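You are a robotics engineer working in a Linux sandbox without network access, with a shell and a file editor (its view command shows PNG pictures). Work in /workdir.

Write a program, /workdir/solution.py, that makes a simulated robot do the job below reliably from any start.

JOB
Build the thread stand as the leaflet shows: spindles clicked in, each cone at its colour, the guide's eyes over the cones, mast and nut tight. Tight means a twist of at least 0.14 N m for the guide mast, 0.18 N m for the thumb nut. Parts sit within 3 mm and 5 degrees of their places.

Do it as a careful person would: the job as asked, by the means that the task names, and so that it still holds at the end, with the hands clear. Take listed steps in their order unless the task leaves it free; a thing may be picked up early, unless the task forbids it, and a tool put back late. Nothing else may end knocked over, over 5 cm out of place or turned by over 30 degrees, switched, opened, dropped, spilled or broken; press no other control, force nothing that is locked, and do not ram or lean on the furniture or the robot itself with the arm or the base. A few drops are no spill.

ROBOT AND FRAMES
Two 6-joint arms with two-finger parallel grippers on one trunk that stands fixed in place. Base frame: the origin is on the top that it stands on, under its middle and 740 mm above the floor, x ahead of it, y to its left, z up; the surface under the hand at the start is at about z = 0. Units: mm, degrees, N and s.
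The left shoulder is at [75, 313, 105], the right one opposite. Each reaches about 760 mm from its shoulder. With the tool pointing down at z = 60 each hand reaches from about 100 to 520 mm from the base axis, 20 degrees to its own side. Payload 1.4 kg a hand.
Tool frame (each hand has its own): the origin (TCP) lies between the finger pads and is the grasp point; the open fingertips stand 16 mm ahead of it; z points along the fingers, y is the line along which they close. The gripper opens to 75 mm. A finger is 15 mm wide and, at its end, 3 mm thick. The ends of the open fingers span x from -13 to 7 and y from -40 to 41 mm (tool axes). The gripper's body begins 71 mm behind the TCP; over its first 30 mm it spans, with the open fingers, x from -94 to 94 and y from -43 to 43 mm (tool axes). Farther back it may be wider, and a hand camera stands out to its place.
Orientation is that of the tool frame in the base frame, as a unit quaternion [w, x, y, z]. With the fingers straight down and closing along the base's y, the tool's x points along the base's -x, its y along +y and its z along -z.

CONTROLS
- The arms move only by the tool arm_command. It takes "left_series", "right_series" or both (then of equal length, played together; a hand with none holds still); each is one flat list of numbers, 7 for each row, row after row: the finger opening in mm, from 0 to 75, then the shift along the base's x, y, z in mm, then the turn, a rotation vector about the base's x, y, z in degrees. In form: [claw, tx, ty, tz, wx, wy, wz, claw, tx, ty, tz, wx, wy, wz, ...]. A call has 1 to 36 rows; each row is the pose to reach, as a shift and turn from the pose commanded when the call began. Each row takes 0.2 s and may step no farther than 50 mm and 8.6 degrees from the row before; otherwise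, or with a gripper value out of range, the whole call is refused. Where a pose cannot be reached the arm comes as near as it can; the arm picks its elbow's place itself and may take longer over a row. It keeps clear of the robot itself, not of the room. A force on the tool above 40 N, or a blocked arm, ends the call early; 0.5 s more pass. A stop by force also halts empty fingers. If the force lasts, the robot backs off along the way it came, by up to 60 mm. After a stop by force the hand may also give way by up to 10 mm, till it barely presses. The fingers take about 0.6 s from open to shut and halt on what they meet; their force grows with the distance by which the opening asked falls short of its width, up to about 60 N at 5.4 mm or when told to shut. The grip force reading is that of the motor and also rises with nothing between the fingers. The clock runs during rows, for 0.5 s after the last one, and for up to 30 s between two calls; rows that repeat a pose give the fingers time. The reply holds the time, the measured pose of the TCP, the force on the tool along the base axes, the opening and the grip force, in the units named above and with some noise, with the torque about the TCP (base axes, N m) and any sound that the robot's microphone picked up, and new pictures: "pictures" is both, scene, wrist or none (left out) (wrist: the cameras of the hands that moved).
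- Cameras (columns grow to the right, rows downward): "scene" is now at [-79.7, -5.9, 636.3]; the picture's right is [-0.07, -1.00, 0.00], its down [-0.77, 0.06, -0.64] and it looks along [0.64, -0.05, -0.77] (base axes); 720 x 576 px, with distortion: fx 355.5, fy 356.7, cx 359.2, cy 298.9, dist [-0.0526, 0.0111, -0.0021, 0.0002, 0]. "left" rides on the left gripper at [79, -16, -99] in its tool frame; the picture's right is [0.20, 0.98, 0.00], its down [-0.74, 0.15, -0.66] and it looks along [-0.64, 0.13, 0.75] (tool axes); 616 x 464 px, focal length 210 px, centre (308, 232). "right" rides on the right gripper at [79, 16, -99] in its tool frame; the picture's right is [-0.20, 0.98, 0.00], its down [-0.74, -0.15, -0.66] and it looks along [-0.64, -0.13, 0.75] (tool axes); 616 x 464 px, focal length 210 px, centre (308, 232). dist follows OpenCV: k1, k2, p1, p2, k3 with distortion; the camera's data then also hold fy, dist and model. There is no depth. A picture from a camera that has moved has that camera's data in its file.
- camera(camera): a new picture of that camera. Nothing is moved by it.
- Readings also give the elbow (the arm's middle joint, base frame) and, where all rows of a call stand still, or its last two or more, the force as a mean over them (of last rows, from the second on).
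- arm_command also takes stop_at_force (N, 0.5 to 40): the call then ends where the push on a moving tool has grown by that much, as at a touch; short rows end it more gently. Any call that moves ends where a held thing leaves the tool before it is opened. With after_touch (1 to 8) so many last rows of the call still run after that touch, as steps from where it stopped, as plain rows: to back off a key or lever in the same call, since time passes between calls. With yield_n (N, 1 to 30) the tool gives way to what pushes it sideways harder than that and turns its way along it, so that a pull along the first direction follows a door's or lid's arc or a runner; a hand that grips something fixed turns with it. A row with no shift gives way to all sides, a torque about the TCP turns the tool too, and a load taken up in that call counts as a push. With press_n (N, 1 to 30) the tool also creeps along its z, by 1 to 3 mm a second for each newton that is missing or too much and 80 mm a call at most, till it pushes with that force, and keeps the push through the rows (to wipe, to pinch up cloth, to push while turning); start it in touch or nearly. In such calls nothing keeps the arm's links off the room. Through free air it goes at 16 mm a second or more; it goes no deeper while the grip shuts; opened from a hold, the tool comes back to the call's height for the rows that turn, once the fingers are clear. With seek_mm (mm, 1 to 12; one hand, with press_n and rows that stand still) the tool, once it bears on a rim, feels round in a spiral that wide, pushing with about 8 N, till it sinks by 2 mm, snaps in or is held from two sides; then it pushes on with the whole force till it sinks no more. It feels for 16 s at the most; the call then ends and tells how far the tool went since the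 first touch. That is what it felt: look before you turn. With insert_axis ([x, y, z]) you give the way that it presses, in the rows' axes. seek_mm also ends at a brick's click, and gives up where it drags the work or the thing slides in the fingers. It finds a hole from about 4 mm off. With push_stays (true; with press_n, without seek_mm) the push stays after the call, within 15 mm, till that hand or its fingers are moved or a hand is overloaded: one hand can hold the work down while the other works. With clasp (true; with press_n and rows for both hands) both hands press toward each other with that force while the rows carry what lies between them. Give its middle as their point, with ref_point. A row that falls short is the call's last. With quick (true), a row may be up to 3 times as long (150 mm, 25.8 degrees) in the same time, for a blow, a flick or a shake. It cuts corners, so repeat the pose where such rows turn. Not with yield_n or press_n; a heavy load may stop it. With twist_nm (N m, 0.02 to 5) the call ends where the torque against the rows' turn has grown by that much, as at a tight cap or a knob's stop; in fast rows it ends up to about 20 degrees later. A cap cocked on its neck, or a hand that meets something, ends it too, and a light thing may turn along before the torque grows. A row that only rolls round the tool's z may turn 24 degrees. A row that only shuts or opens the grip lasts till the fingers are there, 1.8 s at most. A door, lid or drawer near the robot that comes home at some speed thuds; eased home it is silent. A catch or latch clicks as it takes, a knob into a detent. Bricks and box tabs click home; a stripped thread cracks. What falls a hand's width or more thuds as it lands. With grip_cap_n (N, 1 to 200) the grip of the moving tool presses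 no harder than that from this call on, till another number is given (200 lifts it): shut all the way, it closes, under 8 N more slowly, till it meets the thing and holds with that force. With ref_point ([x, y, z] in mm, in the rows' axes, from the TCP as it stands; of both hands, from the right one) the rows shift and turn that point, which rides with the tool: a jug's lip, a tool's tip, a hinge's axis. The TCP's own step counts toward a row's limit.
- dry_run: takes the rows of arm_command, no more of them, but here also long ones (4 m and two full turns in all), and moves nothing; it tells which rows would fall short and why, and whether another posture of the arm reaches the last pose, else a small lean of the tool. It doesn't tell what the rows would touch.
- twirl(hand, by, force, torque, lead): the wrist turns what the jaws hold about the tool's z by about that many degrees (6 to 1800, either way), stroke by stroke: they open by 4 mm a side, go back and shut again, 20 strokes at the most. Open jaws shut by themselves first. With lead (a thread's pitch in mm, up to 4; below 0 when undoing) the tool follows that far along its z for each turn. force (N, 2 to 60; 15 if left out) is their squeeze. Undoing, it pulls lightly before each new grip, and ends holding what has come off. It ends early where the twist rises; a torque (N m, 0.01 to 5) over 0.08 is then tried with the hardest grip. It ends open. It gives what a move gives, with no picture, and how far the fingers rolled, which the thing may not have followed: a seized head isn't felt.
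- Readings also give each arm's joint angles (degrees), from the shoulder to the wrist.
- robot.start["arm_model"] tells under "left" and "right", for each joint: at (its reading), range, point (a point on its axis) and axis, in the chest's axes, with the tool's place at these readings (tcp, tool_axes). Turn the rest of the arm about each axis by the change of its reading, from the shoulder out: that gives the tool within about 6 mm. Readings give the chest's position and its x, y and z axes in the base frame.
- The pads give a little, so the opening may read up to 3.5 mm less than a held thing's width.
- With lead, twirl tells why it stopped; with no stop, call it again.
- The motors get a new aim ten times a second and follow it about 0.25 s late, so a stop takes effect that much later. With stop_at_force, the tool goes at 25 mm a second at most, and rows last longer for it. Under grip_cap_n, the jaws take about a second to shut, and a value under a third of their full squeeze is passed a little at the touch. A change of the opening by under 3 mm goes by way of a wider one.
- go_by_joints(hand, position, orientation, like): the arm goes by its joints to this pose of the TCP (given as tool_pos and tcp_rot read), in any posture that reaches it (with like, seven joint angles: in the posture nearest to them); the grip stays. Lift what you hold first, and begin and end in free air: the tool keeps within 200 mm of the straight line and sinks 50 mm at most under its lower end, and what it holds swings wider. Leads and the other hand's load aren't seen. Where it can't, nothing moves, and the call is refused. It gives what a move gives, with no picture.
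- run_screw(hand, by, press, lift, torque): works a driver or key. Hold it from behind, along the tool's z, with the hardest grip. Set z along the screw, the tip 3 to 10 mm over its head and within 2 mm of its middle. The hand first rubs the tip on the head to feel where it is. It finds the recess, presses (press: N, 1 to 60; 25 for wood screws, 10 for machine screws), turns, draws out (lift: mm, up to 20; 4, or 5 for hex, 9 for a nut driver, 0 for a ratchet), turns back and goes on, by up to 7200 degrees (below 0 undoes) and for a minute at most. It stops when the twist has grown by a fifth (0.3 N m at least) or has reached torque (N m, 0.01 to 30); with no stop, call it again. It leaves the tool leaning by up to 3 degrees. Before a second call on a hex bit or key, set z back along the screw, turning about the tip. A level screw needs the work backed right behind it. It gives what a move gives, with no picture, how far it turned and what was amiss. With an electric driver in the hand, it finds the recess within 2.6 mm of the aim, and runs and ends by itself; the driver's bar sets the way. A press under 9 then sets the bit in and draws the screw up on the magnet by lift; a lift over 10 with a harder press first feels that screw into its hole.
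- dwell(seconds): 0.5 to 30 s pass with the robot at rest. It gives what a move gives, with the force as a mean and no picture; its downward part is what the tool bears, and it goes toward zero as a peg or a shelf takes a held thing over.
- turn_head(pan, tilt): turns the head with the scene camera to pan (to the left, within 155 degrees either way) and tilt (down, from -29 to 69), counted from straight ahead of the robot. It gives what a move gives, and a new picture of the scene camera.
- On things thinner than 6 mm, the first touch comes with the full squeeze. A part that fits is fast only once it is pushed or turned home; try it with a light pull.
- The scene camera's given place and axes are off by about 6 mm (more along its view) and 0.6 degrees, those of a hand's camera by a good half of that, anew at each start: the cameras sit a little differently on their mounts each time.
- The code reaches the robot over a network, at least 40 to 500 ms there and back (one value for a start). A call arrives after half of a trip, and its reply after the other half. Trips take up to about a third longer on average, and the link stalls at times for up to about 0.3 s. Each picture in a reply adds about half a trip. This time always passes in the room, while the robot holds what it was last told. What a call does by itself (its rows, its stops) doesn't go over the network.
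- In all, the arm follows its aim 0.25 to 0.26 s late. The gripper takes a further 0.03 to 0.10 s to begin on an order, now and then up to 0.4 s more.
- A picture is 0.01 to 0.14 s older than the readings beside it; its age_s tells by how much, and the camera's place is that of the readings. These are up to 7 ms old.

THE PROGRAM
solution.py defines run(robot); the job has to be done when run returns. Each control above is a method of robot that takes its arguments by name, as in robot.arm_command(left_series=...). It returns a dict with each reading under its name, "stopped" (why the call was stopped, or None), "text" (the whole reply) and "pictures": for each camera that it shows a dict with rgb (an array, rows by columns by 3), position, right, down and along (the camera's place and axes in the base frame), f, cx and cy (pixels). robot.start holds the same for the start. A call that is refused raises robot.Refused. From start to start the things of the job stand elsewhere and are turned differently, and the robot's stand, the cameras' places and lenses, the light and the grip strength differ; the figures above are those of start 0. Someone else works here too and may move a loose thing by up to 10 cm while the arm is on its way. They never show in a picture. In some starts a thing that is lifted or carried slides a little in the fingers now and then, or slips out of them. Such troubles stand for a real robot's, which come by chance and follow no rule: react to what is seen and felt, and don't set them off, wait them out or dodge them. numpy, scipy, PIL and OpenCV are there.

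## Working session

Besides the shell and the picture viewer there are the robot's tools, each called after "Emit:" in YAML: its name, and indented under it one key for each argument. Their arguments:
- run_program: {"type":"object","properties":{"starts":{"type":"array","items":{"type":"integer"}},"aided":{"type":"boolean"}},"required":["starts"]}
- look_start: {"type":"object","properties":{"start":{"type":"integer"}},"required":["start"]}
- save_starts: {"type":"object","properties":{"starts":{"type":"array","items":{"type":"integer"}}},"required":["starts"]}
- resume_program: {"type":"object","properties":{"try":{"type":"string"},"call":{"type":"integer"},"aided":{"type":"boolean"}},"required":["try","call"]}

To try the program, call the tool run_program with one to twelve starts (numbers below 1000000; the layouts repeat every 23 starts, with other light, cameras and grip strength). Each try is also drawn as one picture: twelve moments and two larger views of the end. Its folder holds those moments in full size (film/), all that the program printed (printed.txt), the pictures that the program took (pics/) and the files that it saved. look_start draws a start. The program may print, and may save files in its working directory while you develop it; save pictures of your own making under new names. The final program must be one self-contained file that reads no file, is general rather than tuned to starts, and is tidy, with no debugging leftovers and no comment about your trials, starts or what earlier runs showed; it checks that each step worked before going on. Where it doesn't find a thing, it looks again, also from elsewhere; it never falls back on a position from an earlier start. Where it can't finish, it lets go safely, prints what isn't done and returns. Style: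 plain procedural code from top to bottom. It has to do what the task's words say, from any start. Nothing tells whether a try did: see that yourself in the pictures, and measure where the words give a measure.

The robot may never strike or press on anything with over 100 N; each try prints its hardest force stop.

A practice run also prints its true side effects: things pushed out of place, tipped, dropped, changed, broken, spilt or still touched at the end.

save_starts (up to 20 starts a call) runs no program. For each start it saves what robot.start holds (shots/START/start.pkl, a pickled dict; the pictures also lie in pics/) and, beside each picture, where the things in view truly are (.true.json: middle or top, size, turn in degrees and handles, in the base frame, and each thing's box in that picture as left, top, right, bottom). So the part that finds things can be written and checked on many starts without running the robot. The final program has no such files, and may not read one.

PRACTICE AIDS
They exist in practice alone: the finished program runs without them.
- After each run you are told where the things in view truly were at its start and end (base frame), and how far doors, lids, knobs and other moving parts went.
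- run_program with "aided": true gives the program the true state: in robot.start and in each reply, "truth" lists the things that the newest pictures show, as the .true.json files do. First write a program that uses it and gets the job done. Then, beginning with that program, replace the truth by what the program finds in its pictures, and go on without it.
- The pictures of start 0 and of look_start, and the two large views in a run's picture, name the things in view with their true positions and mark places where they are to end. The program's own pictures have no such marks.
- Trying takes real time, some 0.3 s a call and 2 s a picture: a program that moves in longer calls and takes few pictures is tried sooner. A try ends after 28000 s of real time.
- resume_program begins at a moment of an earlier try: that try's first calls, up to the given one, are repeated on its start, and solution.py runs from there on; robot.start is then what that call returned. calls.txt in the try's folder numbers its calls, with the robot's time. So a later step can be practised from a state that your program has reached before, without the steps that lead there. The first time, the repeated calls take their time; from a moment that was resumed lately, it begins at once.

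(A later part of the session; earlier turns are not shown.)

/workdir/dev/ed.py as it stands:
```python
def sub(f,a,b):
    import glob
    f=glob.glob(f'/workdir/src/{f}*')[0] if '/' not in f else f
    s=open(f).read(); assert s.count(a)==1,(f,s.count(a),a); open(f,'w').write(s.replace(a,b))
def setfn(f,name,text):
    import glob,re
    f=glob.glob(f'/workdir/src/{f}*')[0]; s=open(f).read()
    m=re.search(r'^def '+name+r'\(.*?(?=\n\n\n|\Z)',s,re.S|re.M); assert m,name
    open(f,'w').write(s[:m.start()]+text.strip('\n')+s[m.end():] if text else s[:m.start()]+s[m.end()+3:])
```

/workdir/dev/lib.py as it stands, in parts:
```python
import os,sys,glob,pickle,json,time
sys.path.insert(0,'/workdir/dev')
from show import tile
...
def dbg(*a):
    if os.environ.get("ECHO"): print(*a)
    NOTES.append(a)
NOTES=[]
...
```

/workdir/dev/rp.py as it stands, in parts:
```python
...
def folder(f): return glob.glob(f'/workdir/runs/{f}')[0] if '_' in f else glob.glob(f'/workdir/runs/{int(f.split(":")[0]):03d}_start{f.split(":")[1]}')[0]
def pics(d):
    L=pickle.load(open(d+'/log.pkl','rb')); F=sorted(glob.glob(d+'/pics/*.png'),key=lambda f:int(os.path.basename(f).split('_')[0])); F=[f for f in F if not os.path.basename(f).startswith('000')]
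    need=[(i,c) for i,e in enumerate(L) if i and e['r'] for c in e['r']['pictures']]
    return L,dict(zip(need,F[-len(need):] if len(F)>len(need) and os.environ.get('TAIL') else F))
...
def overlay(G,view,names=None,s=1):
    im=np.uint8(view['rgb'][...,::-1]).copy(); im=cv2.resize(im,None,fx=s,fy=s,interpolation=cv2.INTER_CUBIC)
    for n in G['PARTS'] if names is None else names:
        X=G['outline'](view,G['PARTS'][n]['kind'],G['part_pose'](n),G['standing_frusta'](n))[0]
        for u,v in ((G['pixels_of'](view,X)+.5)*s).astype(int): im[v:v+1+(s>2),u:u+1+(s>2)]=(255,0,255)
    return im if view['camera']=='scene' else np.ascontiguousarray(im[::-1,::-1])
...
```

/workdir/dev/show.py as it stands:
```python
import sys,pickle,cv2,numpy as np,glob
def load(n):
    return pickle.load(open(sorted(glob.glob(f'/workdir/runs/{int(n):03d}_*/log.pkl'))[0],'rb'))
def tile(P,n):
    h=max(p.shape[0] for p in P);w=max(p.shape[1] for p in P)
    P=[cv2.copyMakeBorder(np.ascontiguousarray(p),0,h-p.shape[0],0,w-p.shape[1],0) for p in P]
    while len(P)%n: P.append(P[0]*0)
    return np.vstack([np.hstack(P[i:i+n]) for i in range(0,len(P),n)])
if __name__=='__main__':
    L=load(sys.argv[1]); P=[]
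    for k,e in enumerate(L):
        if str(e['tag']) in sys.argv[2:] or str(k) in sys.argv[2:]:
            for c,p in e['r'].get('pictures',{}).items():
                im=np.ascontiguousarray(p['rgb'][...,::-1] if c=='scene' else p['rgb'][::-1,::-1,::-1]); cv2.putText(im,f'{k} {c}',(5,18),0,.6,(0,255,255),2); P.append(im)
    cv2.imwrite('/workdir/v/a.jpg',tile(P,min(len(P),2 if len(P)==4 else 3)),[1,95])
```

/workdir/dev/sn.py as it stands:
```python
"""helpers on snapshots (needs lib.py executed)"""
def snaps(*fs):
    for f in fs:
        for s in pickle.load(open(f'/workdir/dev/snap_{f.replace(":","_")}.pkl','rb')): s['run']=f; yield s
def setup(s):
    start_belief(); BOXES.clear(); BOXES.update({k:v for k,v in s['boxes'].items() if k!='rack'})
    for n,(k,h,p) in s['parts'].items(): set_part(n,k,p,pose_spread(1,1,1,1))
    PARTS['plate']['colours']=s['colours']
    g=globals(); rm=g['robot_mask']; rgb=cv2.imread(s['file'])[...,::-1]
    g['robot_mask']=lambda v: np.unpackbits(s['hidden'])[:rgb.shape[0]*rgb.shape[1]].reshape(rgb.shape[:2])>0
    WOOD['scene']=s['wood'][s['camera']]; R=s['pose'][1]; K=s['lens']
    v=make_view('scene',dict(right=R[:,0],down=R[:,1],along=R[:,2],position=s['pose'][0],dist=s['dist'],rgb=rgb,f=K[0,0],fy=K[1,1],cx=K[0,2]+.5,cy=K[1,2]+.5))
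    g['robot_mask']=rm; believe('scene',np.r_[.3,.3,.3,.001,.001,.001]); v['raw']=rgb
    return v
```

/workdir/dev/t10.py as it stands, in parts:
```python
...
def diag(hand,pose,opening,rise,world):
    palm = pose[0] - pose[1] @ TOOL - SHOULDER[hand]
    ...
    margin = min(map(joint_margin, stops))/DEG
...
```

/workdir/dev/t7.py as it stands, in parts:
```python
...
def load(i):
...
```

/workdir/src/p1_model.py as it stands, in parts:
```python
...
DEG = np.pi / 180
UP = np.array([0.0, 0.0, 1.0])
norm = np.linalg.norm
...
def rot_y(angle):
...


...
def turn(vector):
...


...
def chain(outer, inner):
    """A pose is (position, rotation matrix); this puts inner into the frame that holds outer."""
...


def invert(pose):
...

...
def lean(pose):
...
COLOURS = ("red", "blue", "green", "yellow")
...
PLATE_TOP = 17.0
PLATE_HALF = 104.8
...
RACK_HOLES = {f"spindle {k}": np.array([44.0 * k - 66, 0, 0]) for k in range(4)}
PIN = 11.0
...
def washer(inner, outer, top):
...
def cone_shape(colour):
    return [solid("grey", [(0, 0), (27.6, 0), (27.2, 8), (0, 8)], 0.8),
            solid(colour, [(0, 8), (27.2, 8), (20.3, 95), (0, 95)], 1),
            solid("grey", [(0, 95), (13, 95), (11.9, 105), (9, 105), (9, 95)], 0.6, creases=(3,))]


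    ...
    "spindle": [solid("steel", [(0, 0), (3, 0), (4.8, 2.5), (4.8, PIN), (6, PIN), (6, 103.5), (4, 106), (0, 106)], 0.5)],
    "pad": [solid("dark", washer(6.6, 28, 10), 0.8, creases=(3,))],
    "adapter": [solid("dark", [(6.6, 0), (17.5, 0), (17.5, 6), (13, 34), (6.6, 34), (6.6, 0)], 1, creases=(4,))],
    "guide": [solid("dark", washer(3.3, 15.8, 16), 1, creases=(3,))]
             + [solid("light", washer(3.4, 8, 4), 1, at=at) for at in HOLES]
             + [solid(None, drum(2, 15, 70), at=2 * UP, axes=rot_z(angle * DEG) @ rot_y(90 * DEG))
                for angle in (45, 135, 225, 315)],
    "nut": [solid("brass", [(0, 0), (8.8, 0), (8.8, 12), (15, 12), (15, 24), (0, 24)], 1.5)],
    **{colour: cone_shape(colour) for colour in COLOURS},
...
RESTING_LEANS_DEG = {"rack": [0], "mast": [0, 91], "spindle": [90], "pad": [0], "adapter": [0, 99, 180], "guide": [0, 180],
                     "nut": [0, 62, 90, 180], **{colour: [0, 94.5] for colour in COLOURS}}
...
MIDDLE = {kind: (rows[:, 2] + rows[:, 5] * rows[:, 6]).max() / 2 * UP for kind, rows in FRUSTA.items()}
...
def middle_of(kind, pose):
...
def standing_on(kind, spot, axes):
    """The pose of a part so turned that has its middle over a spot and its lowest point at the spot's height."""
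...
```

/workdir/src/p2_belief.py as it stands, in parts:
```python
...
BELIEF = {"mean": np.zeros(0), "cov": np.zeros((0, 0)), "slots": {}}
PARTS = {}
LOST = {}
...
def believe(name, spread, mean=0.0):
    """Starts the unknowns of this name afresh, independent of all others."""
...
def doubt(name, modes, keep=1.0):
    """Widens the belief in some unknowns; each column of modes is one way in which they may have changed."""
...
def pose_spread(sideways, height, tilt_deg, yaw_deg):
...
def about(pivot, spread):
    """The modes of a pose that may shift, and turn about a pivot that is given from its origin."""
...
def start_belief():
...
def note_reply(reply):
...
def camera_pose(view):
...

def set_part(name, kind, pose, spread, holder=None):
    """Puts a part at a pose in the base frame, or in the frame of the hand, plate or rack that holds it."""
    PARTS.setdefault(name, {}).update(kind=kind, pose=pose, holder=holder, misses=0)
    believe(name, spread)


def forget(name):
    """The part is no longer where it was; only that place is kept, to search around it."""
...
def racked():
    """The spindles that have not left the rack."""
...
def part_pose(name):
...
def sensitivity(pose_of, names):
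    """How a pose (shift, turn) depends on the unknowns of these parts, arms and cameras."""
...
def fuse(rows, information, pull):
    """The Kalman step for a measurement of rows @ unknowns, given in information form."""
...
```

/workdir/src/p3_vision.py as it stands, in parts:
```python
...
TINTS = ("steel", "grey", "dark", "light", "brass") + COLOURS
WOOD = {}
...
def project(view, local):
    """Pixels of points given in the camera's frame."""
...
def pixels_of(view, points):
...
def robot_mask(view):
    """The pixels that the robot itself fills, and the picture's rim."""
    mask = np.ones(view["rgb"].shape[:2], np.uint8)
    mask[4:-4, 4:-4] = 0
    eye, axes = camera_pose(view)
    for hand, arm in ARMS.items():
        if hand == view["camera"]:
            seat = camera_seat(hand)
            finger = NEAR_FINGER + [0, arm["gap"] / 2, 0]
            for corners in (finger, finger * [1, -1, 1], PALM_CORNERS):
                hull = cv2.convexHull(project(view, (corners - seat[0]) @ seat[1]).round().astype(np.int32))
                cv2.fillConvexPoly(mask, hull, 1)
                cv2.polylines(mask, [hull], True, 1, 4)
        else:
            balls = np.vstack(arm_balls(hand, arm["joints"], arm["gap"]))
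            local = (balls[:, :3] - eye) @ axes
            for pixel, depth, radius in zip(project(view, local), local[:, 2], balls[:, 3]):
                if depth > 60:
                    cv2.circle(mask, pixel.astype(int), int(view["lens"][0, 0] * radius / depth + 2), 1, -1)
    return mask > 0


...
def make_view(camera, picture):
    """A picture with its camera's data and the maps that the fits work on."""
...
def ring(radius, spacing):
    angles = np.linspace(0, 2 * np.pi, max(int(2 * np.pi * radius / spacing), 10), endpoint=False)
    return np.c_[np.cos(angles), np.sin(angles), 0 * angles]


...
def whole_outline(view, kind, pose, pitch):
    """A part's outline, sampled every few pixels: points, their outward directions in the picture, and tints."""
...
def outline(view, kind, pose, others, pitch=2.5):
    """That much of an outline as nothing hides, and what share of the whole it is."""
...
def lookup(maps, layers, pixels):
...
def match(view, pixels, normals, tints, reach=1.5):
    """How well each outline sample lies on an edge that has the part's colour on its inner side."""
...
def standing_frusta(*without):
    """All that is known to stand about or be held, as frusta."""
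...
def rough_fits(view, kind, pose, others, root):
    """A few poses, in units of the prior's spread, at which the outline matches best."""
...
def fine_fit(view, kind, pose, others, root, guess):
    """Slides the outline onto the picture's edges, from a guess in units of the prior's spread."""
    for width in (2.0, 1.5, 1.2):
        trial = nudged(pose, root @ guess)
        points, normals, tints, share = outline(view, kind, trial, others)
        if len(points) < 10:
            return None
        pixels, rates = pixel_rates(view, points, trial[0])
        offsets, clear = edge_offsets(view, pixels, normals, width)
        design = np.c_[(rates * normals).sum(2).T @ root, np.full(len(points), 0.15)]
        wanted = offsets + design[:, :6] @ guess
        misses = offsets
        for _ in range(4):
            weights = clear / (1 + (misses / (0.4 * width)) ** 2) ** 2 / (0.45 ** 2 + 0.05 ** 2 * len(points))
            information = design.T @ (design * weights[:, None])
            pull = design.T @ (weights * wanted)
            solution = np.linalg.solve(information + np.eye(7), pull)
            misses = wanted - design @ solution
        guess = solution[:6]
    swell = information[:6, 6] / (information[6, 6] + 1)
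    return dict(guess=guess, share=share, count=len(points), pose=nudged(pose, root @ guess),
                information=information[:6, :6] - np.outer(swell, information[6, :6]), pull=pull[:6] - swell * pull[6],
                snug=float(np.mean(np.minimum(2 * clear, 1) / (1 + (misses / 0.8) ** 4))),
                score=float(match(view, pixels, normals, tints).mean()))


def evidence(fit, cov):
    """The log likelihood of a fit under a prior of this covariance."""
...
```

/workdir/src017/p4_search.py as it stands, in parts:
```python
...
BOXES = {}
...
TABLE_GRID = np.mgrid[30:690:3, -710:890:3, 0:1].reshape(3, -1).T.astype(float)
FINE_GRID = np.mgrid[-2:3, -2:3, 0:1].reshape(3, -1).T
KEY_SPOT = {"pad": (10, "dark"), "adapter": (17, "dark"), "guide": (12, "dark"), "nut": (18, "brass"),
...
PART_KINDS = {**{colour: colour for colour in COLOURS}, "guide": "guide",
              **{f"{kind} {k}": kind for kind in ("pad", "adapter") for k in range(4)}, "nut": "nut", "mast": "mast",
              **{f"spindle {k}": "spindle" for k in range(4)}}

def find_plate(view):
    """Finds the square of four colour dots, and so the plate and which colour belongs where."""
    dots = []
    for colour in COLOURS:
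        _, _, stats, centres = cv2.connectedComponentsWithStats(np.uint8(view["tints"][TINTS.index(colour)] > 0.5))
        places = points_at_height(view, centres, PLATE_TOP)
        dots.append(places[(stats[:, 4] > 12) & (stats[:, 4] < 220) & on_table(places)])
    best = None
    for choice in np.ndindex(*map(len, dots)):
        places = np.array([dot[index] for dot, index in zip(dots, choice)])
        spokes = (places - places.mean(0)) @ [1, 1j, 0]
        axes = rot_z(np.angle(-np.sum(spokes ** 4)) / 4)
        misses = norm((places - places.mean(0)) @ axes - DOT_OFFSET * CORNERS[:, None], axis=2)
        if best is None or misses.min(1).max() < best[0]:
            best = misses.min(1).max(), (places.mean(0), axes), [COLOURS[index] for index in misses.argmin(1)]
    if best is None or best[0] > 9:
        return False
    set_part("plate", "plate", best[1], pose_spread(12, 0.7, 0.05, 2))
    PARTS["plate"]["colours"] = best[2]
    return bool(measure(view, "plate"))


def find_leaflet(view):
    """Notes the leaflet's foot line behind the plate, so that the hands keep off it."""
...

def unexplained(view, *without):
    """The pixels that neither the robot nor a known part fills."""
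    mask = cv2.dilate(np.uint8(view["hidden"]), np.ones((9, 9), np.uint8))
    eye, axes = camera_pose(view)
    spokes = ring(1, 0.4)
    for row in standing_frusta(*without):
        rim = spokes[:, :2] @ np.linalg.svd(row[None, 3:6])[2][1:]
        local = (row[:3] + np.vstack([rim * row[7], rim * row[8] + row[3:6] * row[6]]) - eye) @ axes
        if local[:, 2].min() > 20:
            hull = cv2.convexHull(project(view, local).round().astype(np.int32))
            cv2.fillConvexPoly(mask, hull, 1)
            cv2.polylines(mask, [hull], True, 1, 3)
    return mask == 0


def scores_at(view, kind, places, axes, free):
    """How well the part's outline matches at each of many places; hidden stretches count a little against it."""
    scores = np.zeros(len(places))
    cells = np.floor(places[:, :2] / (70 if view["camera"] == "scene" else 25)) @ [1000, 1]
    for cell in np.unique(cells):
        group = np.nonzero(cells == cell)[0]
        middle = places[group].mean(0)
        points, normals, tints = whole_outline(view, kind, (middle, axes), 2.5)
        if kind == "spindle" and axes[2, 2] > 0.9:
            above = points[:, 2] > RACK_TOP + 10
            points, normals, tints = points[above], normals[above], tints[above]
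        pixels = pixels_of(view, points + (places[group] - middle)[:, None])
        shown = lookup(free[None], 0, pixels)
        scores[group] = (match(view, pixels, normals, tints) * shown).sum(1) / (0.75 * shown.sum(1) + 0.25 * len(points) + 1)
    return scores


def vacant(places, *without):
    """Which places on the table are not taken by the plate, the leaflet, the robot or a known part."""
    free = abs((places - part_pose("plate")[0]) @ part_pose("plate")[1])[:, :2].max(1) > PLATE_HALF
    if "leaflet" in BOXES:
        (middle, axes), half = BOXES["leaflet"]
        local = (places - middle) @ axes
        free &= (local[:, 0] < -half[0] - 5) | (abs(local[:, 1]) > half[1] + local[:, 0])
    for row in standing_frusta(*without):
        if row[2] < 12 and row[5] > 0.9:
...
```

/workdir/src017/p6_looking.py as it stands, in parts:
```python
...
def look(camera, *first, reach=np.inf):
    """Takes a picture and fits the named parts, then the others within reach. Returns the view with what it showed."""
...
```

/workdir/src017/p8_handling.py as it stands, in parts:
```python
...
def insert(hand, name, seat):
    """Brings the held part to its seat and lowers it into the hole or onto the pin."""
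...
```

```bash
cd /workdir/dev; cat > /tmp/e2.py <<'E'
import sys; sys.path.insert(0,'/workdir/dev')
from ed import *
sub('p1','washer(6.6, 28, 10)','washer(6.3, 28, 10)')
sub('p1','[(6.6, 0), (17.5, 0), (17.5, 6), (13, 34), (6.6, 34), (6.6, 0)]','[(6.3, 0), (17.4, 0), (17.4, 8.5), (12.9, 34), (6.3, 34), (6.3, 0)]')
sub('p1','washer(3.3, 15.8, 16), 1','washer(3.1, 15.8, 16), 0.8')
sub('p1','washer(3.4, 8, 4)','washer(3.1, 7.9, 4)')
sub('p1','(8.8, 0), (8.8, 12), (15, 12), (15, 24), (0, 24)], 1.5','(8.8, 0), (8.8, 12), (15.1, 12), (15.1, 24), (0, 24)], 1.7')
sub('p1','(20.3, 95)','(20.4, 95)')
sub('p1','(9, 105), (9, 95)','(8.85, 105), (8.85, 95)')
sub('p3','''                    cv2.circle(mask, pixel.astype(int), int(view["lens"][0, 0] * radius / depth + 2), 1, -1)''',
'''                    cv2.circle(mask, pixel.astype(int), int(view["lens"][0, 0] * radius * norm(at) / at[2] ** 2 + 2), 1, -1)''')
sub('p3','''for pixel, depth, radius in zip(project(view, local), local[:, 2], balls[:, 3]):
                if depth > 60:''','''for pixel, at, radius in zip(project(view, local), local, balls[:, 3]):
                if at[2] > max(60, 0.45 * norm(at)):''')
sub('p3','np.full(len(points), 0.15)]','np.full(len(points), 0.15 if tints.any() else 0.35)]')
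setfn('p3','measure','''
def best_fit(view, kind, pose, others, firm, slide=np.zeros((6, 1))):
    """The likeliest fit of a part whose pose has the covariance firm, unless it has slid in the modes of slide."""
    root = np.linalg.cholesky(firm + slide @ slide.T)
    whiten = np.linalg.inv(root)
    guesses = rough_fits(view, kind, pose, others, root) + [np.zeros(6)] * bool(slide.any())
    fits = list(filter(None, (fine_fit(view, kind, pose, others, root, guess) for guess in guesses)))
    for fit in fits:
        slid = evidence(fit, np.eye(6)) > evidence(fit, whiten @ firm @ whiten.T) + 6
        fit.update(whiten=whiten, slid=slid, merit=fit["snug"] + fit["score"] - 0.008 * norm(fit["guess"]) ** 2 - 0.03 * slid)
    return max(fits, key=lambda fit: fit["merit"], default=None)


def measure(view, name, least=0.45, loose=np.zeros((6, 1)), learn=True):
    """Fits a part to a picture and takes the fit in. True: seen, False: not there, None: not in view.

    The part may have slid in the modes of loose; the fit itself tells whether it has.
    """
    part, pose, camera = PARTS[name], part_pose(name), camera_pose(view)
    others = standing_frusta(name, *(racked() if name == "rack" else ()))
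    points, _, _, share = outline(view, part["kind"], pose, others)
    if len(points) < 12 or share < 0.15:
        return None
    rows = sensitivity(lambda: chain(camera, chain(invert(camera_pose(view)), part_pose(name))),
                       [name, view["camera"], part["holder"]])
    blur = np.diag(pose_spread(0.05 + 0.12 * norm(pose[0] - camera[0]) / view["lens"][0, 0], 0.2, 0.08, 0.08) ** 2)
    fit = best_fit(view, part["kind"], pose, others, rows @ BELIEF["cov"] @ rows.T + blur,
                   rows[:, BELIEF["slots"][name]] @ loose)
    if not fit:
        return None
    view.setdefault("fits", {})[name] = f"{fit['snug']:.2f}/{fit['score']:.2f}/{share:.1f}/{norm(fit['guess']):.1f}" + " SLID" * bool(fit["slid"])  # dbg
    least -= 0.08 * (part["kind"] in ("spindle", "rack"))
    if fit["snug"] < least or (fit["score"] < 0.7 * least and fit["snug"] < 0.8) or norm(fit["guess"]) > 6:
        if share < 0.5:
            return None
        part["misses"] += 1
        return False
    part["misses"] = 0
    if learn and not part["unsure"]:
        doubt(name, loose * fit["slid"])
        soften = np.linalg.inv(np.eye(6) + fit["information"] @ fit["whiten"] @ blur @ fit["whiten"].T)
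        fuse(fit["whiten"] @ rows, soften @ fit["information"], soften @ fit["pull"])
    return True
''')
sub('p2','''    PARTS.setdefault(name, {}).update(kind=kind, pose=pose, holder=holder, misses=0)
    believe(name, spread)''','''    PARTS.setdefault(name, {}).update(kind=kind, pose=pose, holder=holder, misses=0, unsure=False)
    believe(name, np.zeros(6))
    doubt(name, about(pose[1] @ (pivot * UP), spread))''')
sub('p2','def set_part(name, kind, pose, spread, holder=None):','def set_part(name, kind, pose, spread, holder=None, pivot=0.0):')

s=open('/workdir/src/p4_search.py').read()
a=s.index('FINE_GRID ='); b=s.index('\n\ndef find_plate'); c=s.index('def unexplained')
s=s[:a]+'''KEY_SPOTS = {"pad": ("dark", [10]), "adapter": ("dark", [17]), "guide": ("dark", [8]), "nut": ("brass", [18]),
             "mast": ("grey", [165]), "spindle": ("grey", [30, 85]), "rack": ("grey", [89]),
             **{colour: (colour, [50, 85]) for colour in COLOURS}}
LEAST_SCORE = {"pad": 0.5, "adapter": 0.48, "guide": 0.45, "nut": 0.52, "mast": 0.48, "spindle": 0.45, "rack": 0.33,
               **{colour: 0.4 for colour in COLOURS}}
EMPTY_SPOTS = []
'''+s[b:c]+'''def unexplained(view, *without):
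    """The pixels that neither the robot nor a known part fills."""
    mask = cv2.dilate(np.uint8(view["hidden"]), np.ones((9, 9), np.uint8))
    eye, axes = camera_pose(view)
    spokes = ring(1, 0.4)
    for row in standing_frusta(*without):
        rim = spokes[:, :2] @ np.linalg.svd(row[None, 3:6])[2][1:]
        local = (row[:3] + np.vstack([rim * row[7], rim * row[8] + row[3:6] * row[6]]) - eye) @ axes
        if local[:, 2].min() > 20:
            hull = cv2.convexHull(project(view, local).round().astype(np.int32))
            cv2.fillConvexPoly(mask, hull, 1)
            cv2.polylines(mask, [hull], True, 1, 3)
    return mask == 0


def scores_at(view, kind, places, axes, free):
    """How well the part's outline matches at each of many places; hidden stretches count a little against it."""
    scores = np.zeros(len(places))
    cells = pixels_of(view, places) // 32 @ [1000, 1]
    for cell in np.unique(cells):
        group = np.nonzero(cells == cell)[0]
        middle = places[group].mean(0)
        points, normals, tints = whole_outline(view, kind, (middle, axes), 3)
        pixels = pixels_of(view, points + (places[group] - middle)[:, None])
        shown = lookup(free[None], 0, pixels)
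        scores[group] = (match(view, pixels, normals, tints) * shown).sum(1) / (0.75 * shown.sum(1) + 0.25 * len(points) + 1)
    return scores


def over_plate(places, margin=0.0):
    return abs((places - part_pose("plate")[0]) @ part_pose("plate")[1])[..., :2].max(-1) < PLATE_HALF + margin


def vacant_spots(view, name, without):
    """The spots in a camera's range at which a part may lie: on the table or, once it was lost, on the plate."""
    spots = TABLE_GRID[(view["camera"] == "scene") | (norm((TABLE_GRID - camera_pose(view)[0])[:, :2], axis=1) < 420)]
    free = ~over_plate(spots) | (name in LOST)
    if "leaflet" in BOXES:
        (middle, axes), half = BOXES["leaflet"]
        local = (spots - middle) @ axes
        free &= (local[:, 0] < -half[0] - 5) | (abs(local[:, 1]) > half[1] + local[:, 0])
    for row in standing_frusta("plate", *without):
        if row[2] < 12 and row[5] > 0.9:
            free &= (spots[:, 0] - row[0]) ** 2 + (spots[:, 1] - row[1]) ** 2 > (row[7] + 5) ** 2
    return spots[free] + PLATE_TOP * over_plate(spots[free])[:, None] * UP


def candidates(view, name, spots, free):
    """For each way in which a part may rest, the few poses at which its outline matches a picture best.

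    Only such poses are scored in which the part's first and last key spot show the right colour.
    """
    kind, chosen = PART_KINDS[name], []
    tint, heights = KEY_SPOTS[kind]
    keys = np.outer(heights, UP) + ([RACK_HOLES[spindle] for spindle in racked()] if kind == "rack" else 0)
    shade = cv2.dilate(view["tints"][TINTS.index(tint)] * free, np.ones((5, 5), np.uint8))[None] > 0.3
    for lean_deg in RESTING_LEANS_DEG[kind][:None if name in LOST else 1]:
        place, axes = standing_on(kind, np.zeros(3), rot_y(lean_deg * DEG))
        place -= (place + axes @ keys[0]) * [1, 1, 0]
        hits, found = spots[lookup(shade, 0, pixels_of(view, spots + place + axes @ keys[0]))], []
        span, step = {"rack": (360, 3), "guide": (90, 3)}.get(kind, (360, 300 / MIDDLE[kind][2] if lean_deg % 180 else 360))
        for spin in map(rot_z, np.arange(0, span, step) * DEG):
            places = hits + spin @ place
            places = places[lookup(shade, 0, pixels_of(view, places + spin @ axes @ keys[-1]))]
            scores = scores_at(view, kind, places, spin @ axes, free)
            found += [(scores[k], (places[k], spin @ axes)) for k in np.nonzero(scores > 0.6 * LEAST_SCORE[kind])[0]]
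        best = []
        for _, pose in sorted(found, key=lambda entry: -entry[0])[:2000]:
            if len(best) < 5 and all(norm(pose[0] - other[0]) > 20 or norm(pose[1] - other[1]) > 1.5 for other in best):
                best.append(pose)
        chosen += best
    if kind == "spindle" and "rack" in PARTS:
        chosen += [chain(part_pose("rack"), (hole - PIN * UP, np.eye(3))) for hole in RACK_HOLES.values()]
    return chosen


def missing():
    """The loose parts that were never found, were lost, or were not where they should be at the last look."""
    return [name for name in PART_KINDS if name not in racked() and (name != "rack" or racked())
            and (name not in PARTS or (PARTS[name]["misses"] and not PARTS[name]["holder"]))]


def locate(name, views):
    """Looks through some pictures for a part, and takes the pose that suits them all best."""
    kind, without, best = PART_KINDS[name], missing() + racked() * (name == "rack"), (-np.inf, None)
    if name in ("mast", "rack") and name not in LOST:
        masks = [unexplained(view, *without, *(set(PARTS) - {"mast", *RACK_HOLES})) for view in views]
    else:
        masks = [unexplained(view, *without) for view in views]
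    expected = part_pose(name)[0] if name in PARTS else LOST.get(name, part_pose("plate")[0])
    others = standing_frusta(*without)
    notes = []  # dbg
    for pose in [pose for view, free in zip(views, masks)
                 for pose in candidates(view, name, vacant_spots(view, name, without), free)]:
        middle, scores, snugs = middle_of(kind, pose), [], []
        modes = about(middle - pose[0], pose_spread(3, 0.3, 0.3, 3 + 10 * (kind in ("nut", "adapter"))))
        for view, free in zip(views, masks):
            fit = best_fit(view, kind, pose, others, modes @ modes.T) or dict(pose=pose, snug=0.0)
            pose = fit["pose"]
            scores.append(scores_at(view, kind, pose[0][None], pose[1], free)[0])
            snugs.append(fit["snug"])
        score = np.mean(scores)
        if views[0]["camera"] == "scene":
            score -= 0.12 * sum(norm((middle - spot)[:2]) < 25 for spot in EMPTY_SPOTS)
        merit = score + 0.5 * np.mean(snugs) - norm(middle - expected) / 4000
        notes.append((round(float(merit), 2), round(float(score), 2), *middle[:2].round().astype(int).tolist(), round(lean(pose) / DEG), round(np.arctan2(*pose[1][1::-1, 2]) / DEG)))  # dbg
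        if score > LEAST_SCORE[kind] and merit > best[0]:
            best = merit, pose
    dbg("find", name, views[0]["camera"], best[1] is not None, *sorted(notes)[::-1][:4])
    if best[1] is not None:
        note_found(name, best[1], views)


def resting(kind, pose):
    """The pose in which a part would come to rest on the table or the plate."""
    tip = min(np.array(RESTING_LEANS_DEG[kind]) * DEG - lean(pose), key=abs)
    hinge, spot = np.cross(UP, pose[1][:, 2]), middle_of(kind, pose) * [1, 1, 0]
    return standing_on(kind, spot + PLATE_TOP * over_plate(spot) * UP, turn(tip * hinge / (norm(hinge) + 1e-9)) @ pose[1])


def note_found(name, pose, views):
    """Takes in a part that has turned up. One that was lost stays unsure until it has been seen from two sides."""
    kind = PART_KINDS[name]
    if kind == "spindle" and lean(pose) < 45 * DEG:
        set_part(name, kind, pose, pose_spread(2, 0.2, 2, 0), pivot=PIN)
    else:
        pose = resting(kind, pose)
        propped = name in LOST and over_plate(middle_of(kind, pose), 30)
        set_part(name, kind, pose, pose_spread(10, 0.1 + 4 * propped, 0.1 + 5 * propped, 4), pivot=MIDDLE[kind][2])
    for spindle in racked() if kind == "rack" else ():
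        set_part(spindle, "spindle", (RACK_HOLES[spindle] - PIN * UP, np.eye(3)), pose_spread(0.3, 0.2, 0.2, 0), "rack", PIN)
    for view in views:
        measure(view, name, 0.35)
    PARTS[name].update(misses=0, unsure=name in LOST and len(views) < 2)


def find_missing(view, names):
    for name in names:
        if name in missing():
            locate(name, [view])


'''
open('/workdir/src/p4_search.py','w').write(s)
E
python3 /tmp/e2.py
cat > f1.py <<'E'
"""first survey on the pictures of runs: f1.py RUN:START ..."""
exec(open('lib.py').read())
import rp
def fresh(f,i=None):
    L,F=rp.pics(rp.folder(f)); start_belief(); BOXES.clear(); EMPTY_SPOTS.clear(); WOOD.clear()
    i=i or min(k[0] for k in F if k[1]=='scene' and L[k[0]]['name']=='camera')
    for e in L[:i+1]:
        if e['r']: note_reply(e['r'])
    rgb=cv2.imread(F[i,'scene'])[...,::-1]
    return make_view('scene',dict(L[i]['r']['pictures']['scene'],rgb=rgb)),rgb
if __name__=='__main__':
  P=[]
  for f in sys.argv[1:]:
    v,rgb=fresh(f); NOTES.clear(); t=time.time(); find_plate(v); find_leaflet(v); find_missing(v,missing())
    print(f,round(time.time()-t,1),missing(),*[f"{n[1]} {n[4:6]}" for n in NOTES if n[1] in('rack','mast','nut','guide')],'pad',min(n[4][1] for n in NOTES if n[1][:3]=='pad' and len(n)>4),'ada',min(n[4][1] for n in NOTES if n[1][:3]=='ada' and len(n)>4),v['fits'].get('rack'))
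    P.append(overlay(v,rgb)[120:500])
  cv2.imwrite('../v/a.jpg',tile(P,3))
E
export OMP_NUM_THREADS=1; python3 f1.py 17:47 17:48 17:49 17:52 17:53 17:54 17:55 17:58 17:59 17:63 17:65 17:68 | sed 's/, 0, -\?[0-9]*)/)/g'
```

```text
Traceback (most recent call last):
  File "/workdir/dev/f1.py", line 14, in <module>
    v,rgb=fresh(f); NOTES.clear(); t=time.time(); find_plate(v); find_leaflet(v); find_missing(v,missing())
                                                  ~~~~~~~~~~^^^
  File "/workdir/src/p4_search.py", line 26, in find_plate
    misses = norm((places - places.mean(0)) @ axes - DOT_OFFSET * CORNERS[:, None], axis=2)
                                                     ^^^^^^^^^^
NameError: name 'DOT_OFFSET' is not defined
```

```bash
cd /workdir/dev; sed -i 's/DOT_OFFSET \* CORNERS\[:, None\]/DOTS[:, None]/' ../src/p4_search.py; export OMP_NUM_THREADS=1; python3 f1.py 17:47 17:48 17:49 17:52 17:53 17:54 17:55 17:58 17:59 17:63 17:65 17:68 | sed 's/, 0, -\?[0-9]*)/)/g'
```

```text
17:47 36.5 [] guide ((1.24, 0.85, 165, -158), (0.5, 0.31, 165, -158)) nut ((0.99, 0.75, 291, -320),) mast ((0.97, 0.65, 189, -422), (0.69, 0.47, 201, -440)) rack ((0.96, 0.6, 537, 300), (0.96, 0.6, 537, 299)) pad 0.76 ada 0.84 0.88/0.59/1.0/0.2
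17:48 39.7 [] guide ((1.22, 0.8, 207, -107), (0.47, 0.29, 132, 235)) nut ((0.96, 0.68, 324, -314),) mast ((0.88, 0.59, 171, -383), (0.45, 0.34, 576, -239)) rack ((0.81, 0.54, 412, 363), (0.81, 0.53, 410, 362)) pad 0.71 ada 0.79 0.69/0.54/1.0/0.2
17:49 38.9 [] guide ((1.17, 0.77, 264, -197),) nut ((0.98, 0.73, 240, -332),) mast ((0.95, 0.63, 144, -347), (0.64, 0.45, 156, -365)) rack ((0.84, 0.55, 496, 316), (0.84, 0.55, 494, 316)) pad 0.65 ada 0.76 0.75/0.55/1.0/0.1
17:52 42.0 [] guide ((1.25, 0.84, 150, -86), (1.23, 0.82, 150, -86)) nut ((0.96, 0.68, 219, -194),) mast ((1.03, 0.69, 147, -212), (0.66, 0.46, 162, -227)) rack ((0.83, 0.53, 389, 422), (0.82, 0.53, 388, 420)) pad 0.69 ada 0.61 0.74/0.55/1.0/0.2
17:53 38.1 [] guide ((1.11, 0.72, 306, -293),) nut ((1.04, 0.72, 171, -326),) mast ((1.04, 0.7, 297, -491), (0.64, 0.45, 309, -509)) rack ((0.84, 0.52, 450, 163), (0.84, 0.52, 450, 163)) pad 0.76 ada 0.73 0.76/0.52/1.0/0.1
17:54 40.8 ['pad 3'] guide ((1.17, 0.78, 327, -281),) nut ((0.99, 0.67, 174, -308),) mast ((1.02, 0.69, 333, -464), (0.68, 0.46, 318, -446)) rack ((0.77, 0.49, 443, 199), (0.77, 0.49, 442, 199)) pad 0.5 ada 0.8 0.70/0.48/1.0/0.1
17:55 35.5 ['mast'] guide ((1.17, 0.79, 270, -260), (0.43, 0.29, 378, 109)) nut ((1.1, 0.73, 261, -470),) mast ((0.48, 0.36, 585, 121), (0.47, 0.31, 486, 19)) rack ((0.84, 0.52, 453, 256), (0.84, 0.52, 450, 254)) pad 0.66 ada 0.79 0.79/0.54/1.0/0.2
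17:58 37.0 ['blue'] guide ((1.14, 0.75, 327, -230), (1.13, 0.73, 327, -230)) nut ((1.09, 0.71, 189, -254),) mast ((0.95, 0.64, 234, -395), (0.69, 0.48, 249, -413)) rack ((0.83, 0.54, 436, 280), (0.82, 0.54, 434, 277)) pad 0.7 ada 0.78 0.73/0.55/1.0/0.2
17:59 48.3 ['adapter 3'] guide ((1.21, 0.78, 237, 88), (0.44, 0.29, 183, 439)) nut ((0.99, 0.65, 123, -14),) mast ((0.83, 0.53, 111, -140), (0.65, 0.47, 543, 88)) rack ((0.9, 0.59, 402, 574), (0.9, 0.59, 402, 574)) pad 0.74 ada 0.27 0.76/0.57/1.0/0.1
17:63 32.4 ['pad 3'] guide ((1.21, 0.81, 303, -98),) nut ((0.94, 0.68, 309, -266),) mast ((1.01, 0.68, 357, -335), (0.68, 0.48, 375, -350)) rack ((0.88, 0.56, 474, 409), (0.88, 0.56, 471, 409)) pad 0.35 ada 0.82 0.81/0.54/1.0/0.1
17:65 45.2 [] guide ((1.23, 0.8, 225, -23), (0.53, 0.34, 153, 313)) nut ((1.07, 0.7, 285, -143),) mast ((0.95, 0.62, 168, -176), (0.51, 0.4, 483, -509)) rack ((0.9, 0.58, 430, 466), (0.9, 0.58, 429, 466)) pad 0.69 ada 0.57 0.80/0.60/1.0/0.1
17:68 39.3 [] guide ((1.23, 0.81, 267, -80), (0.46, 0.28, 528, 208)) nut ((1.07, 0.72, 153, -146),) mast ((0.86, 0.56, 315, -212), (0.57, 0.38, 333, -221)) rack ((0.89, 0.55, 476, 433), (0.89, 0.55, 475, 433)) pad 0.76 ada 0.79 0.84/0.56/1.0/0.2
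```

```bash
cd /workdir/dev; export OMP_NUM_THREADS=1 OPENBLAS_NUM_THREADS=1; python3 -m cProfile -s cumtime f1.py 17:54 17:55 17:58 17:59 17:63 2>&1 | sed -n 6,36p | cut -c1-150
```

```text
         170666274 function calls (170498497 primitive calls) in 260.595 seconds

   Ordered by: cumulative time

   ncalls  tottime  percall  cumtime  percall filename:lineno(function)
    389/1    0.004    0.000  260.598  260.598 {built-in method builtins.exec}
        1    0.024    0.024  260.598  260.598 f1.py:1(<module>)
        5    0.001    0.000  258.991   51.798 p4_search.py:191(find_missing)
       80    0.078    0.001  258.988    3.237 p4_search.py:137(locate)
       80    1.099    0.014  245.478    3.068 p4_search.py:102(candidates)
     1111   13.639    0.012  243.829    0.219 p4_search.py:70(scores_at)
    53500    1.943    0.000  168.728    0.003 p3_vision.py:217(whole_outline)
205756/53500    3.055    0.000  158.899    0.003 p3_vision.py:181(shape_outline)
   206146   51.562    0.000  123.069    0.001 p3_vision.py:134(body_outline)
   208995   26.462    0.000   33.877    0.000 p3_vision.py:240(lookup)
  2272170   23.602    0.000   33.011    0.000 _index_tricks_impl.py:344(__getitem__)
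    51530    5.480    0.000   31.920    0.001 p3_vision.py:246(match)
   926000    3.931    0.000   27.063    0.000 p3_vision.py:118(ring)
    59146   10.328    0.000   25.608    0.000 p3_vision.py:28(pixels_of)
   209646   12.839    0.000   20.700    0.000 p3_vision.py:200(blocked)
   226109   15.483    0.000   18.607    0.000 p3_vision.py:15(project)
  3837714    8.406    0.000   14.495    0.000 _linalg.py:2623(norm)
      371    0.017    0.000   11.429    0.031 p3_vision.py:344(best_fit)
  2915846   11.253    0.000   11.253    0.000 {method 'reduce' of 'numpy.ufunc' objects}
   411902    3.090    0.000   10.683    0.000 p3_vision.py:130(moved_marks)
  1004573    0.426    0.000    7.978    0.000 {method 'sum' of 'numpy.ndarray' objects}
   926069    5.412    0.000    7.923    0.000 function_base.py:26(linspace)
     1484    0.003    0.000    7.676    0.005 p3_vision.py:349(<genexpr>)
     1113    0.260    0.000    7.673    0.007 p3_vision.py:312(fine_fit)
  1004573    0.260    0.000    7.552    0.000 _methods.py:49(_sum)
  2321872    4.392    0.000    6.711    0.000 p1_model.py:28(rot_z)
```

View /workdir/v/a.jpg

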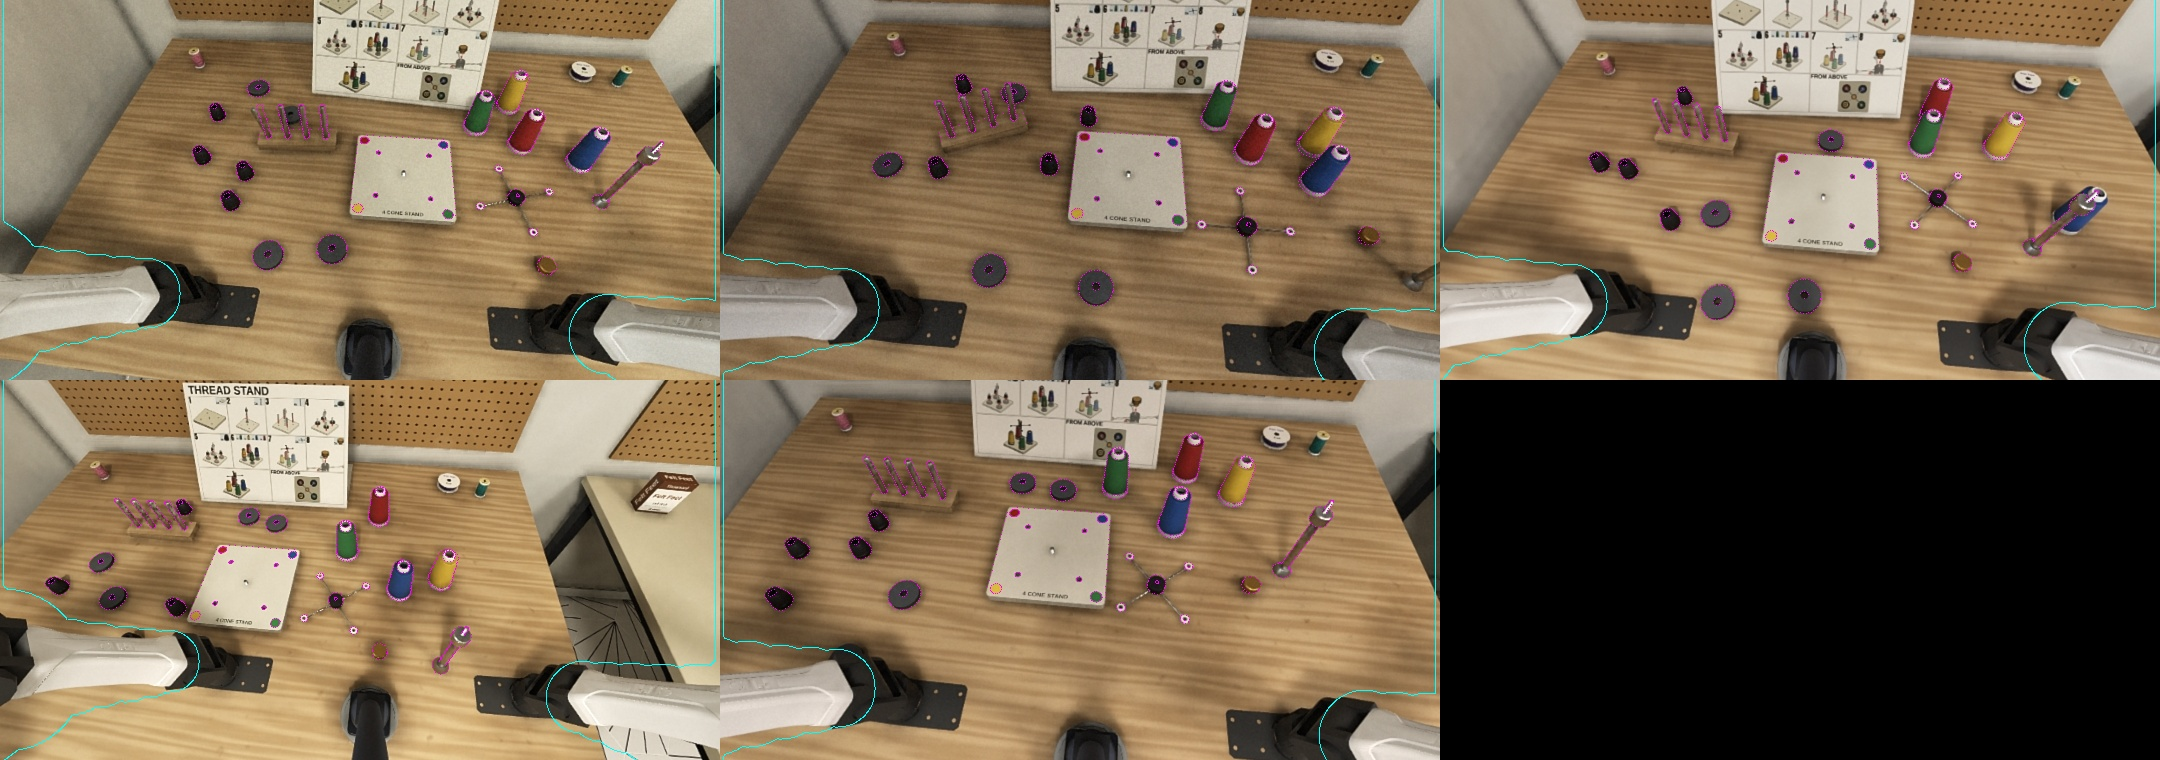

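```bash
cd /workdir/dev; cat > /tmp/e3.py <<'E'
import sys; sys.path.insert(0,'/workdir/dev')
from ed import *
setfn('p4','scores_at','''
def scores_at(view, kind, places, axes, free):
    """How well the part's outline matches at each of many places; hidden stretches count a little against it.

    A few samples of the outline sort out the hopeless places first.
    """
    scores = np.zeros(len(places))
    cells = pixels_of(view, places) // (0.35 * view["lens"][0, 0]) @ [1000, 1]
    for cell in np.unique(cells):
        group = np.nonzero(cells == cell)[0]
        middle = places[group].mean(0)
        whole = whole_outline(view, kind, (middle, axes), 3)
        for step in (len(whole[0]) // 14 + 1, 1):
            points, normals, tints = (column[::step] for column in whole)
            pixels = pixels_of(view, points + (places[group] - middle)[:, None])
            shown = lookup(free[None], 0, pixels)
            scores[group] = (match(view, pixels, normals, tints) * shown).sum(1) / (0.75 * shown.sum(1) + 0.25 * len(points) + 1)
            group = group[scores[group] > 0.25]
    return scores
''')
sub('p4','''    shade = cv2.dilate(view["tints"][TINTS.index(tint)] * free, np.ones((5, 5), np.uint8))[None] > 0.3
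''','''    slack = np.ones((9, 9) if kind in COLOURS else (5, 5), np.uint8)
    shade = cv2.dilate(view["tints"][TINTS.index(tint)] * free, slack)[None] > 0.3
''')
sub('p4','"rack": 0.33','"rack": 0.4')
sub('p4','{"rack": (360, 3), "guide": (90, 3)}','{"rack": (360 if name in PARTS else 180, 3), "guide": (90, 3)}')
sub('p3','''    angles = np.linspace(0, 2 * np.pi, max(int(2 * np.pi * radius / spacing), 10), endpoint=False)
    return np.c_[np.cos(angles), np.sin(angles), 0 * angles]''','''    count = max(int(2 * np.pi * radius / spacing), 10)
    angles = np.arange(count) * (2 * np.pi / count)
    return np.array([np.cos(angles), np.sin(angles), 0 * angles]).T''')
E
python3 /tmp/e3.py; export OMP_NUM_THREADS=1 OPENBLAS_NUM_THREADS=1; python3 f1.py 17:47 17:48 17:54 17:55 17:58 17:59 | sed 's/, 0, -\?[0-9]*)/)/g'
cat > f2.py <<'E'
"""lost part search on snapshots: f2.py RUN:START name idx[+idx]..."""
exec(open('lib.py').read()); exec(open('sn.py').read())
S={s['i']:s for s in snaps(sys.argv[1])}; name=sys.argv[2]; P=[]
for a in sys.argv[3:]:
    s=S[int(a)]; v=setup(s); NOTES.clear()
    for n in RACK_HOLES:
        if n!=name: PARTS[n]['holder']=None
    if s['camera']!='scene':
        cp=camera_pose; 
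    forget(name); t=time.time(); locate(name,[v]); print(a,round(time.time()-t,1),*NOTES[0][2:])
    im=overlay(v,v['raw'],[name] if name in PARTS else ['plate'],2); c=pixels_of(v,middle_of(PART_KINDS[name],part_pose(name)) if name in PARTS else LOST[name])*2
    P.append(cv2.getRectSubPix(im,(400,400),tuple(map(float,c))))
cv2.imwrite('../v/a.jpg',tile(P,4))
E
python3 - <<'E'
import pickle
for f,i in (('47',859),('54',648)):
    s=[s for s in pickle.load(open(f'snap_17_{f}.pkl','rb')) if s['i']==i][0]; print([(n,p[1],p[2][0].round()) for n,p in s['parts'].items() if 'spindle' in n])
E
python3 f2.py 17:63 nut 657 661 668 684 688 695
```

```text
17:47 6.1 [] guide ((1.24, 0.85, 165, -158), (0.5, 0.31, 165, -158)) nut ((0.99, 0.75, 291, -320),) mast ((0.97, 0.65, 189, -422), (0.68, 0.47, 201, -440)) rack ((0.96, 0.6, 537, 300), (0.65, 0.4, 518, 291)) pad 0.76 ada 0.84 0.88/0.59/1.0/0.2
17:48 7.1 [] guide ((1.22, 0.8, 207, -107), (0.46, 0.31, 132, 238)) nut ((0.97, 0.68, 324, -314),) mast ((0.88, 0.6, 171, -383), (0.54, 0.4, 183, -401)) rack ((0.81, 0.53, 412, 362), (0.45, 0.38, 532, -619)) pad 0.71 ada 0.79 0.70/0.54/1.0/0.2
17:54 6.2 ['pad 3'] guide ((1.17, 0.78, 327, -281),) nut ((0.99, 0.67, 174, -308),) mast ((1.02, 0.69, 333, -464), (0.68, 0.46, 318, -446)) rack ((0.77, 0.49, 443, 199), (0.54, 0.34, 463, 205)) pad 0.5 ada 0.8 0.71/0.47/1.0/0.1
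17:55 5.5 ['mast'] guide ((1.17, 0.79, 270, -260), (0.43, 0.29, 378, 109)) nut ((1.1, 0.73, 261, -470),) mast ((0.48, 0.36, 585, 121), (0.47, 0.31, 486, 19)) rack ((0.84, 0.52, 450, 255), (0.56, 0.38, 635, 128)) pad 0.66 ada 0.79 0.79/0.54/1.0/0.2
17:58 5.8 ['blue'] guide ((1.14, 0.75, 327, -230), (0.38, 0.27, 564, 340)) nut ((1.08, 0.7, 189, -251),) mast ((0.94, 0.64, 234, -395), (0.68, 0.47, 252, -416)) rack ((0.83, 0.54, 436, 280), (0.63, 0.41, 427, 234)) pad 0.7 ada 0.79 0.74/0.55/1.0/0.2
17:59 7.5 ['adapter 3'] guide ((1.21, 0.78, 237, 88),) nut ((0.99, 0.65, 123, -14),) mast ((0.83, 0.53, 111, -140), (0.65, 0.46, 546, 85)) rack ((0.89, 0.59, 402, 574), (0.79, 0.51, 405, 532)) pad 0.74 ada 0.36 0.76/0.57/1.0/0.1Traceback (most recent call last):
  File "<stdin>", line 3, in <module>
IndexError: list index out of range
Traceback (most recent call last):
  File "/workdir/dev/f2.py", line 5, in <module>
    s=S[int(a)]; v=setup(s); NOTES.clear()
      ~^^^^^^^^
KeyError: 657
```

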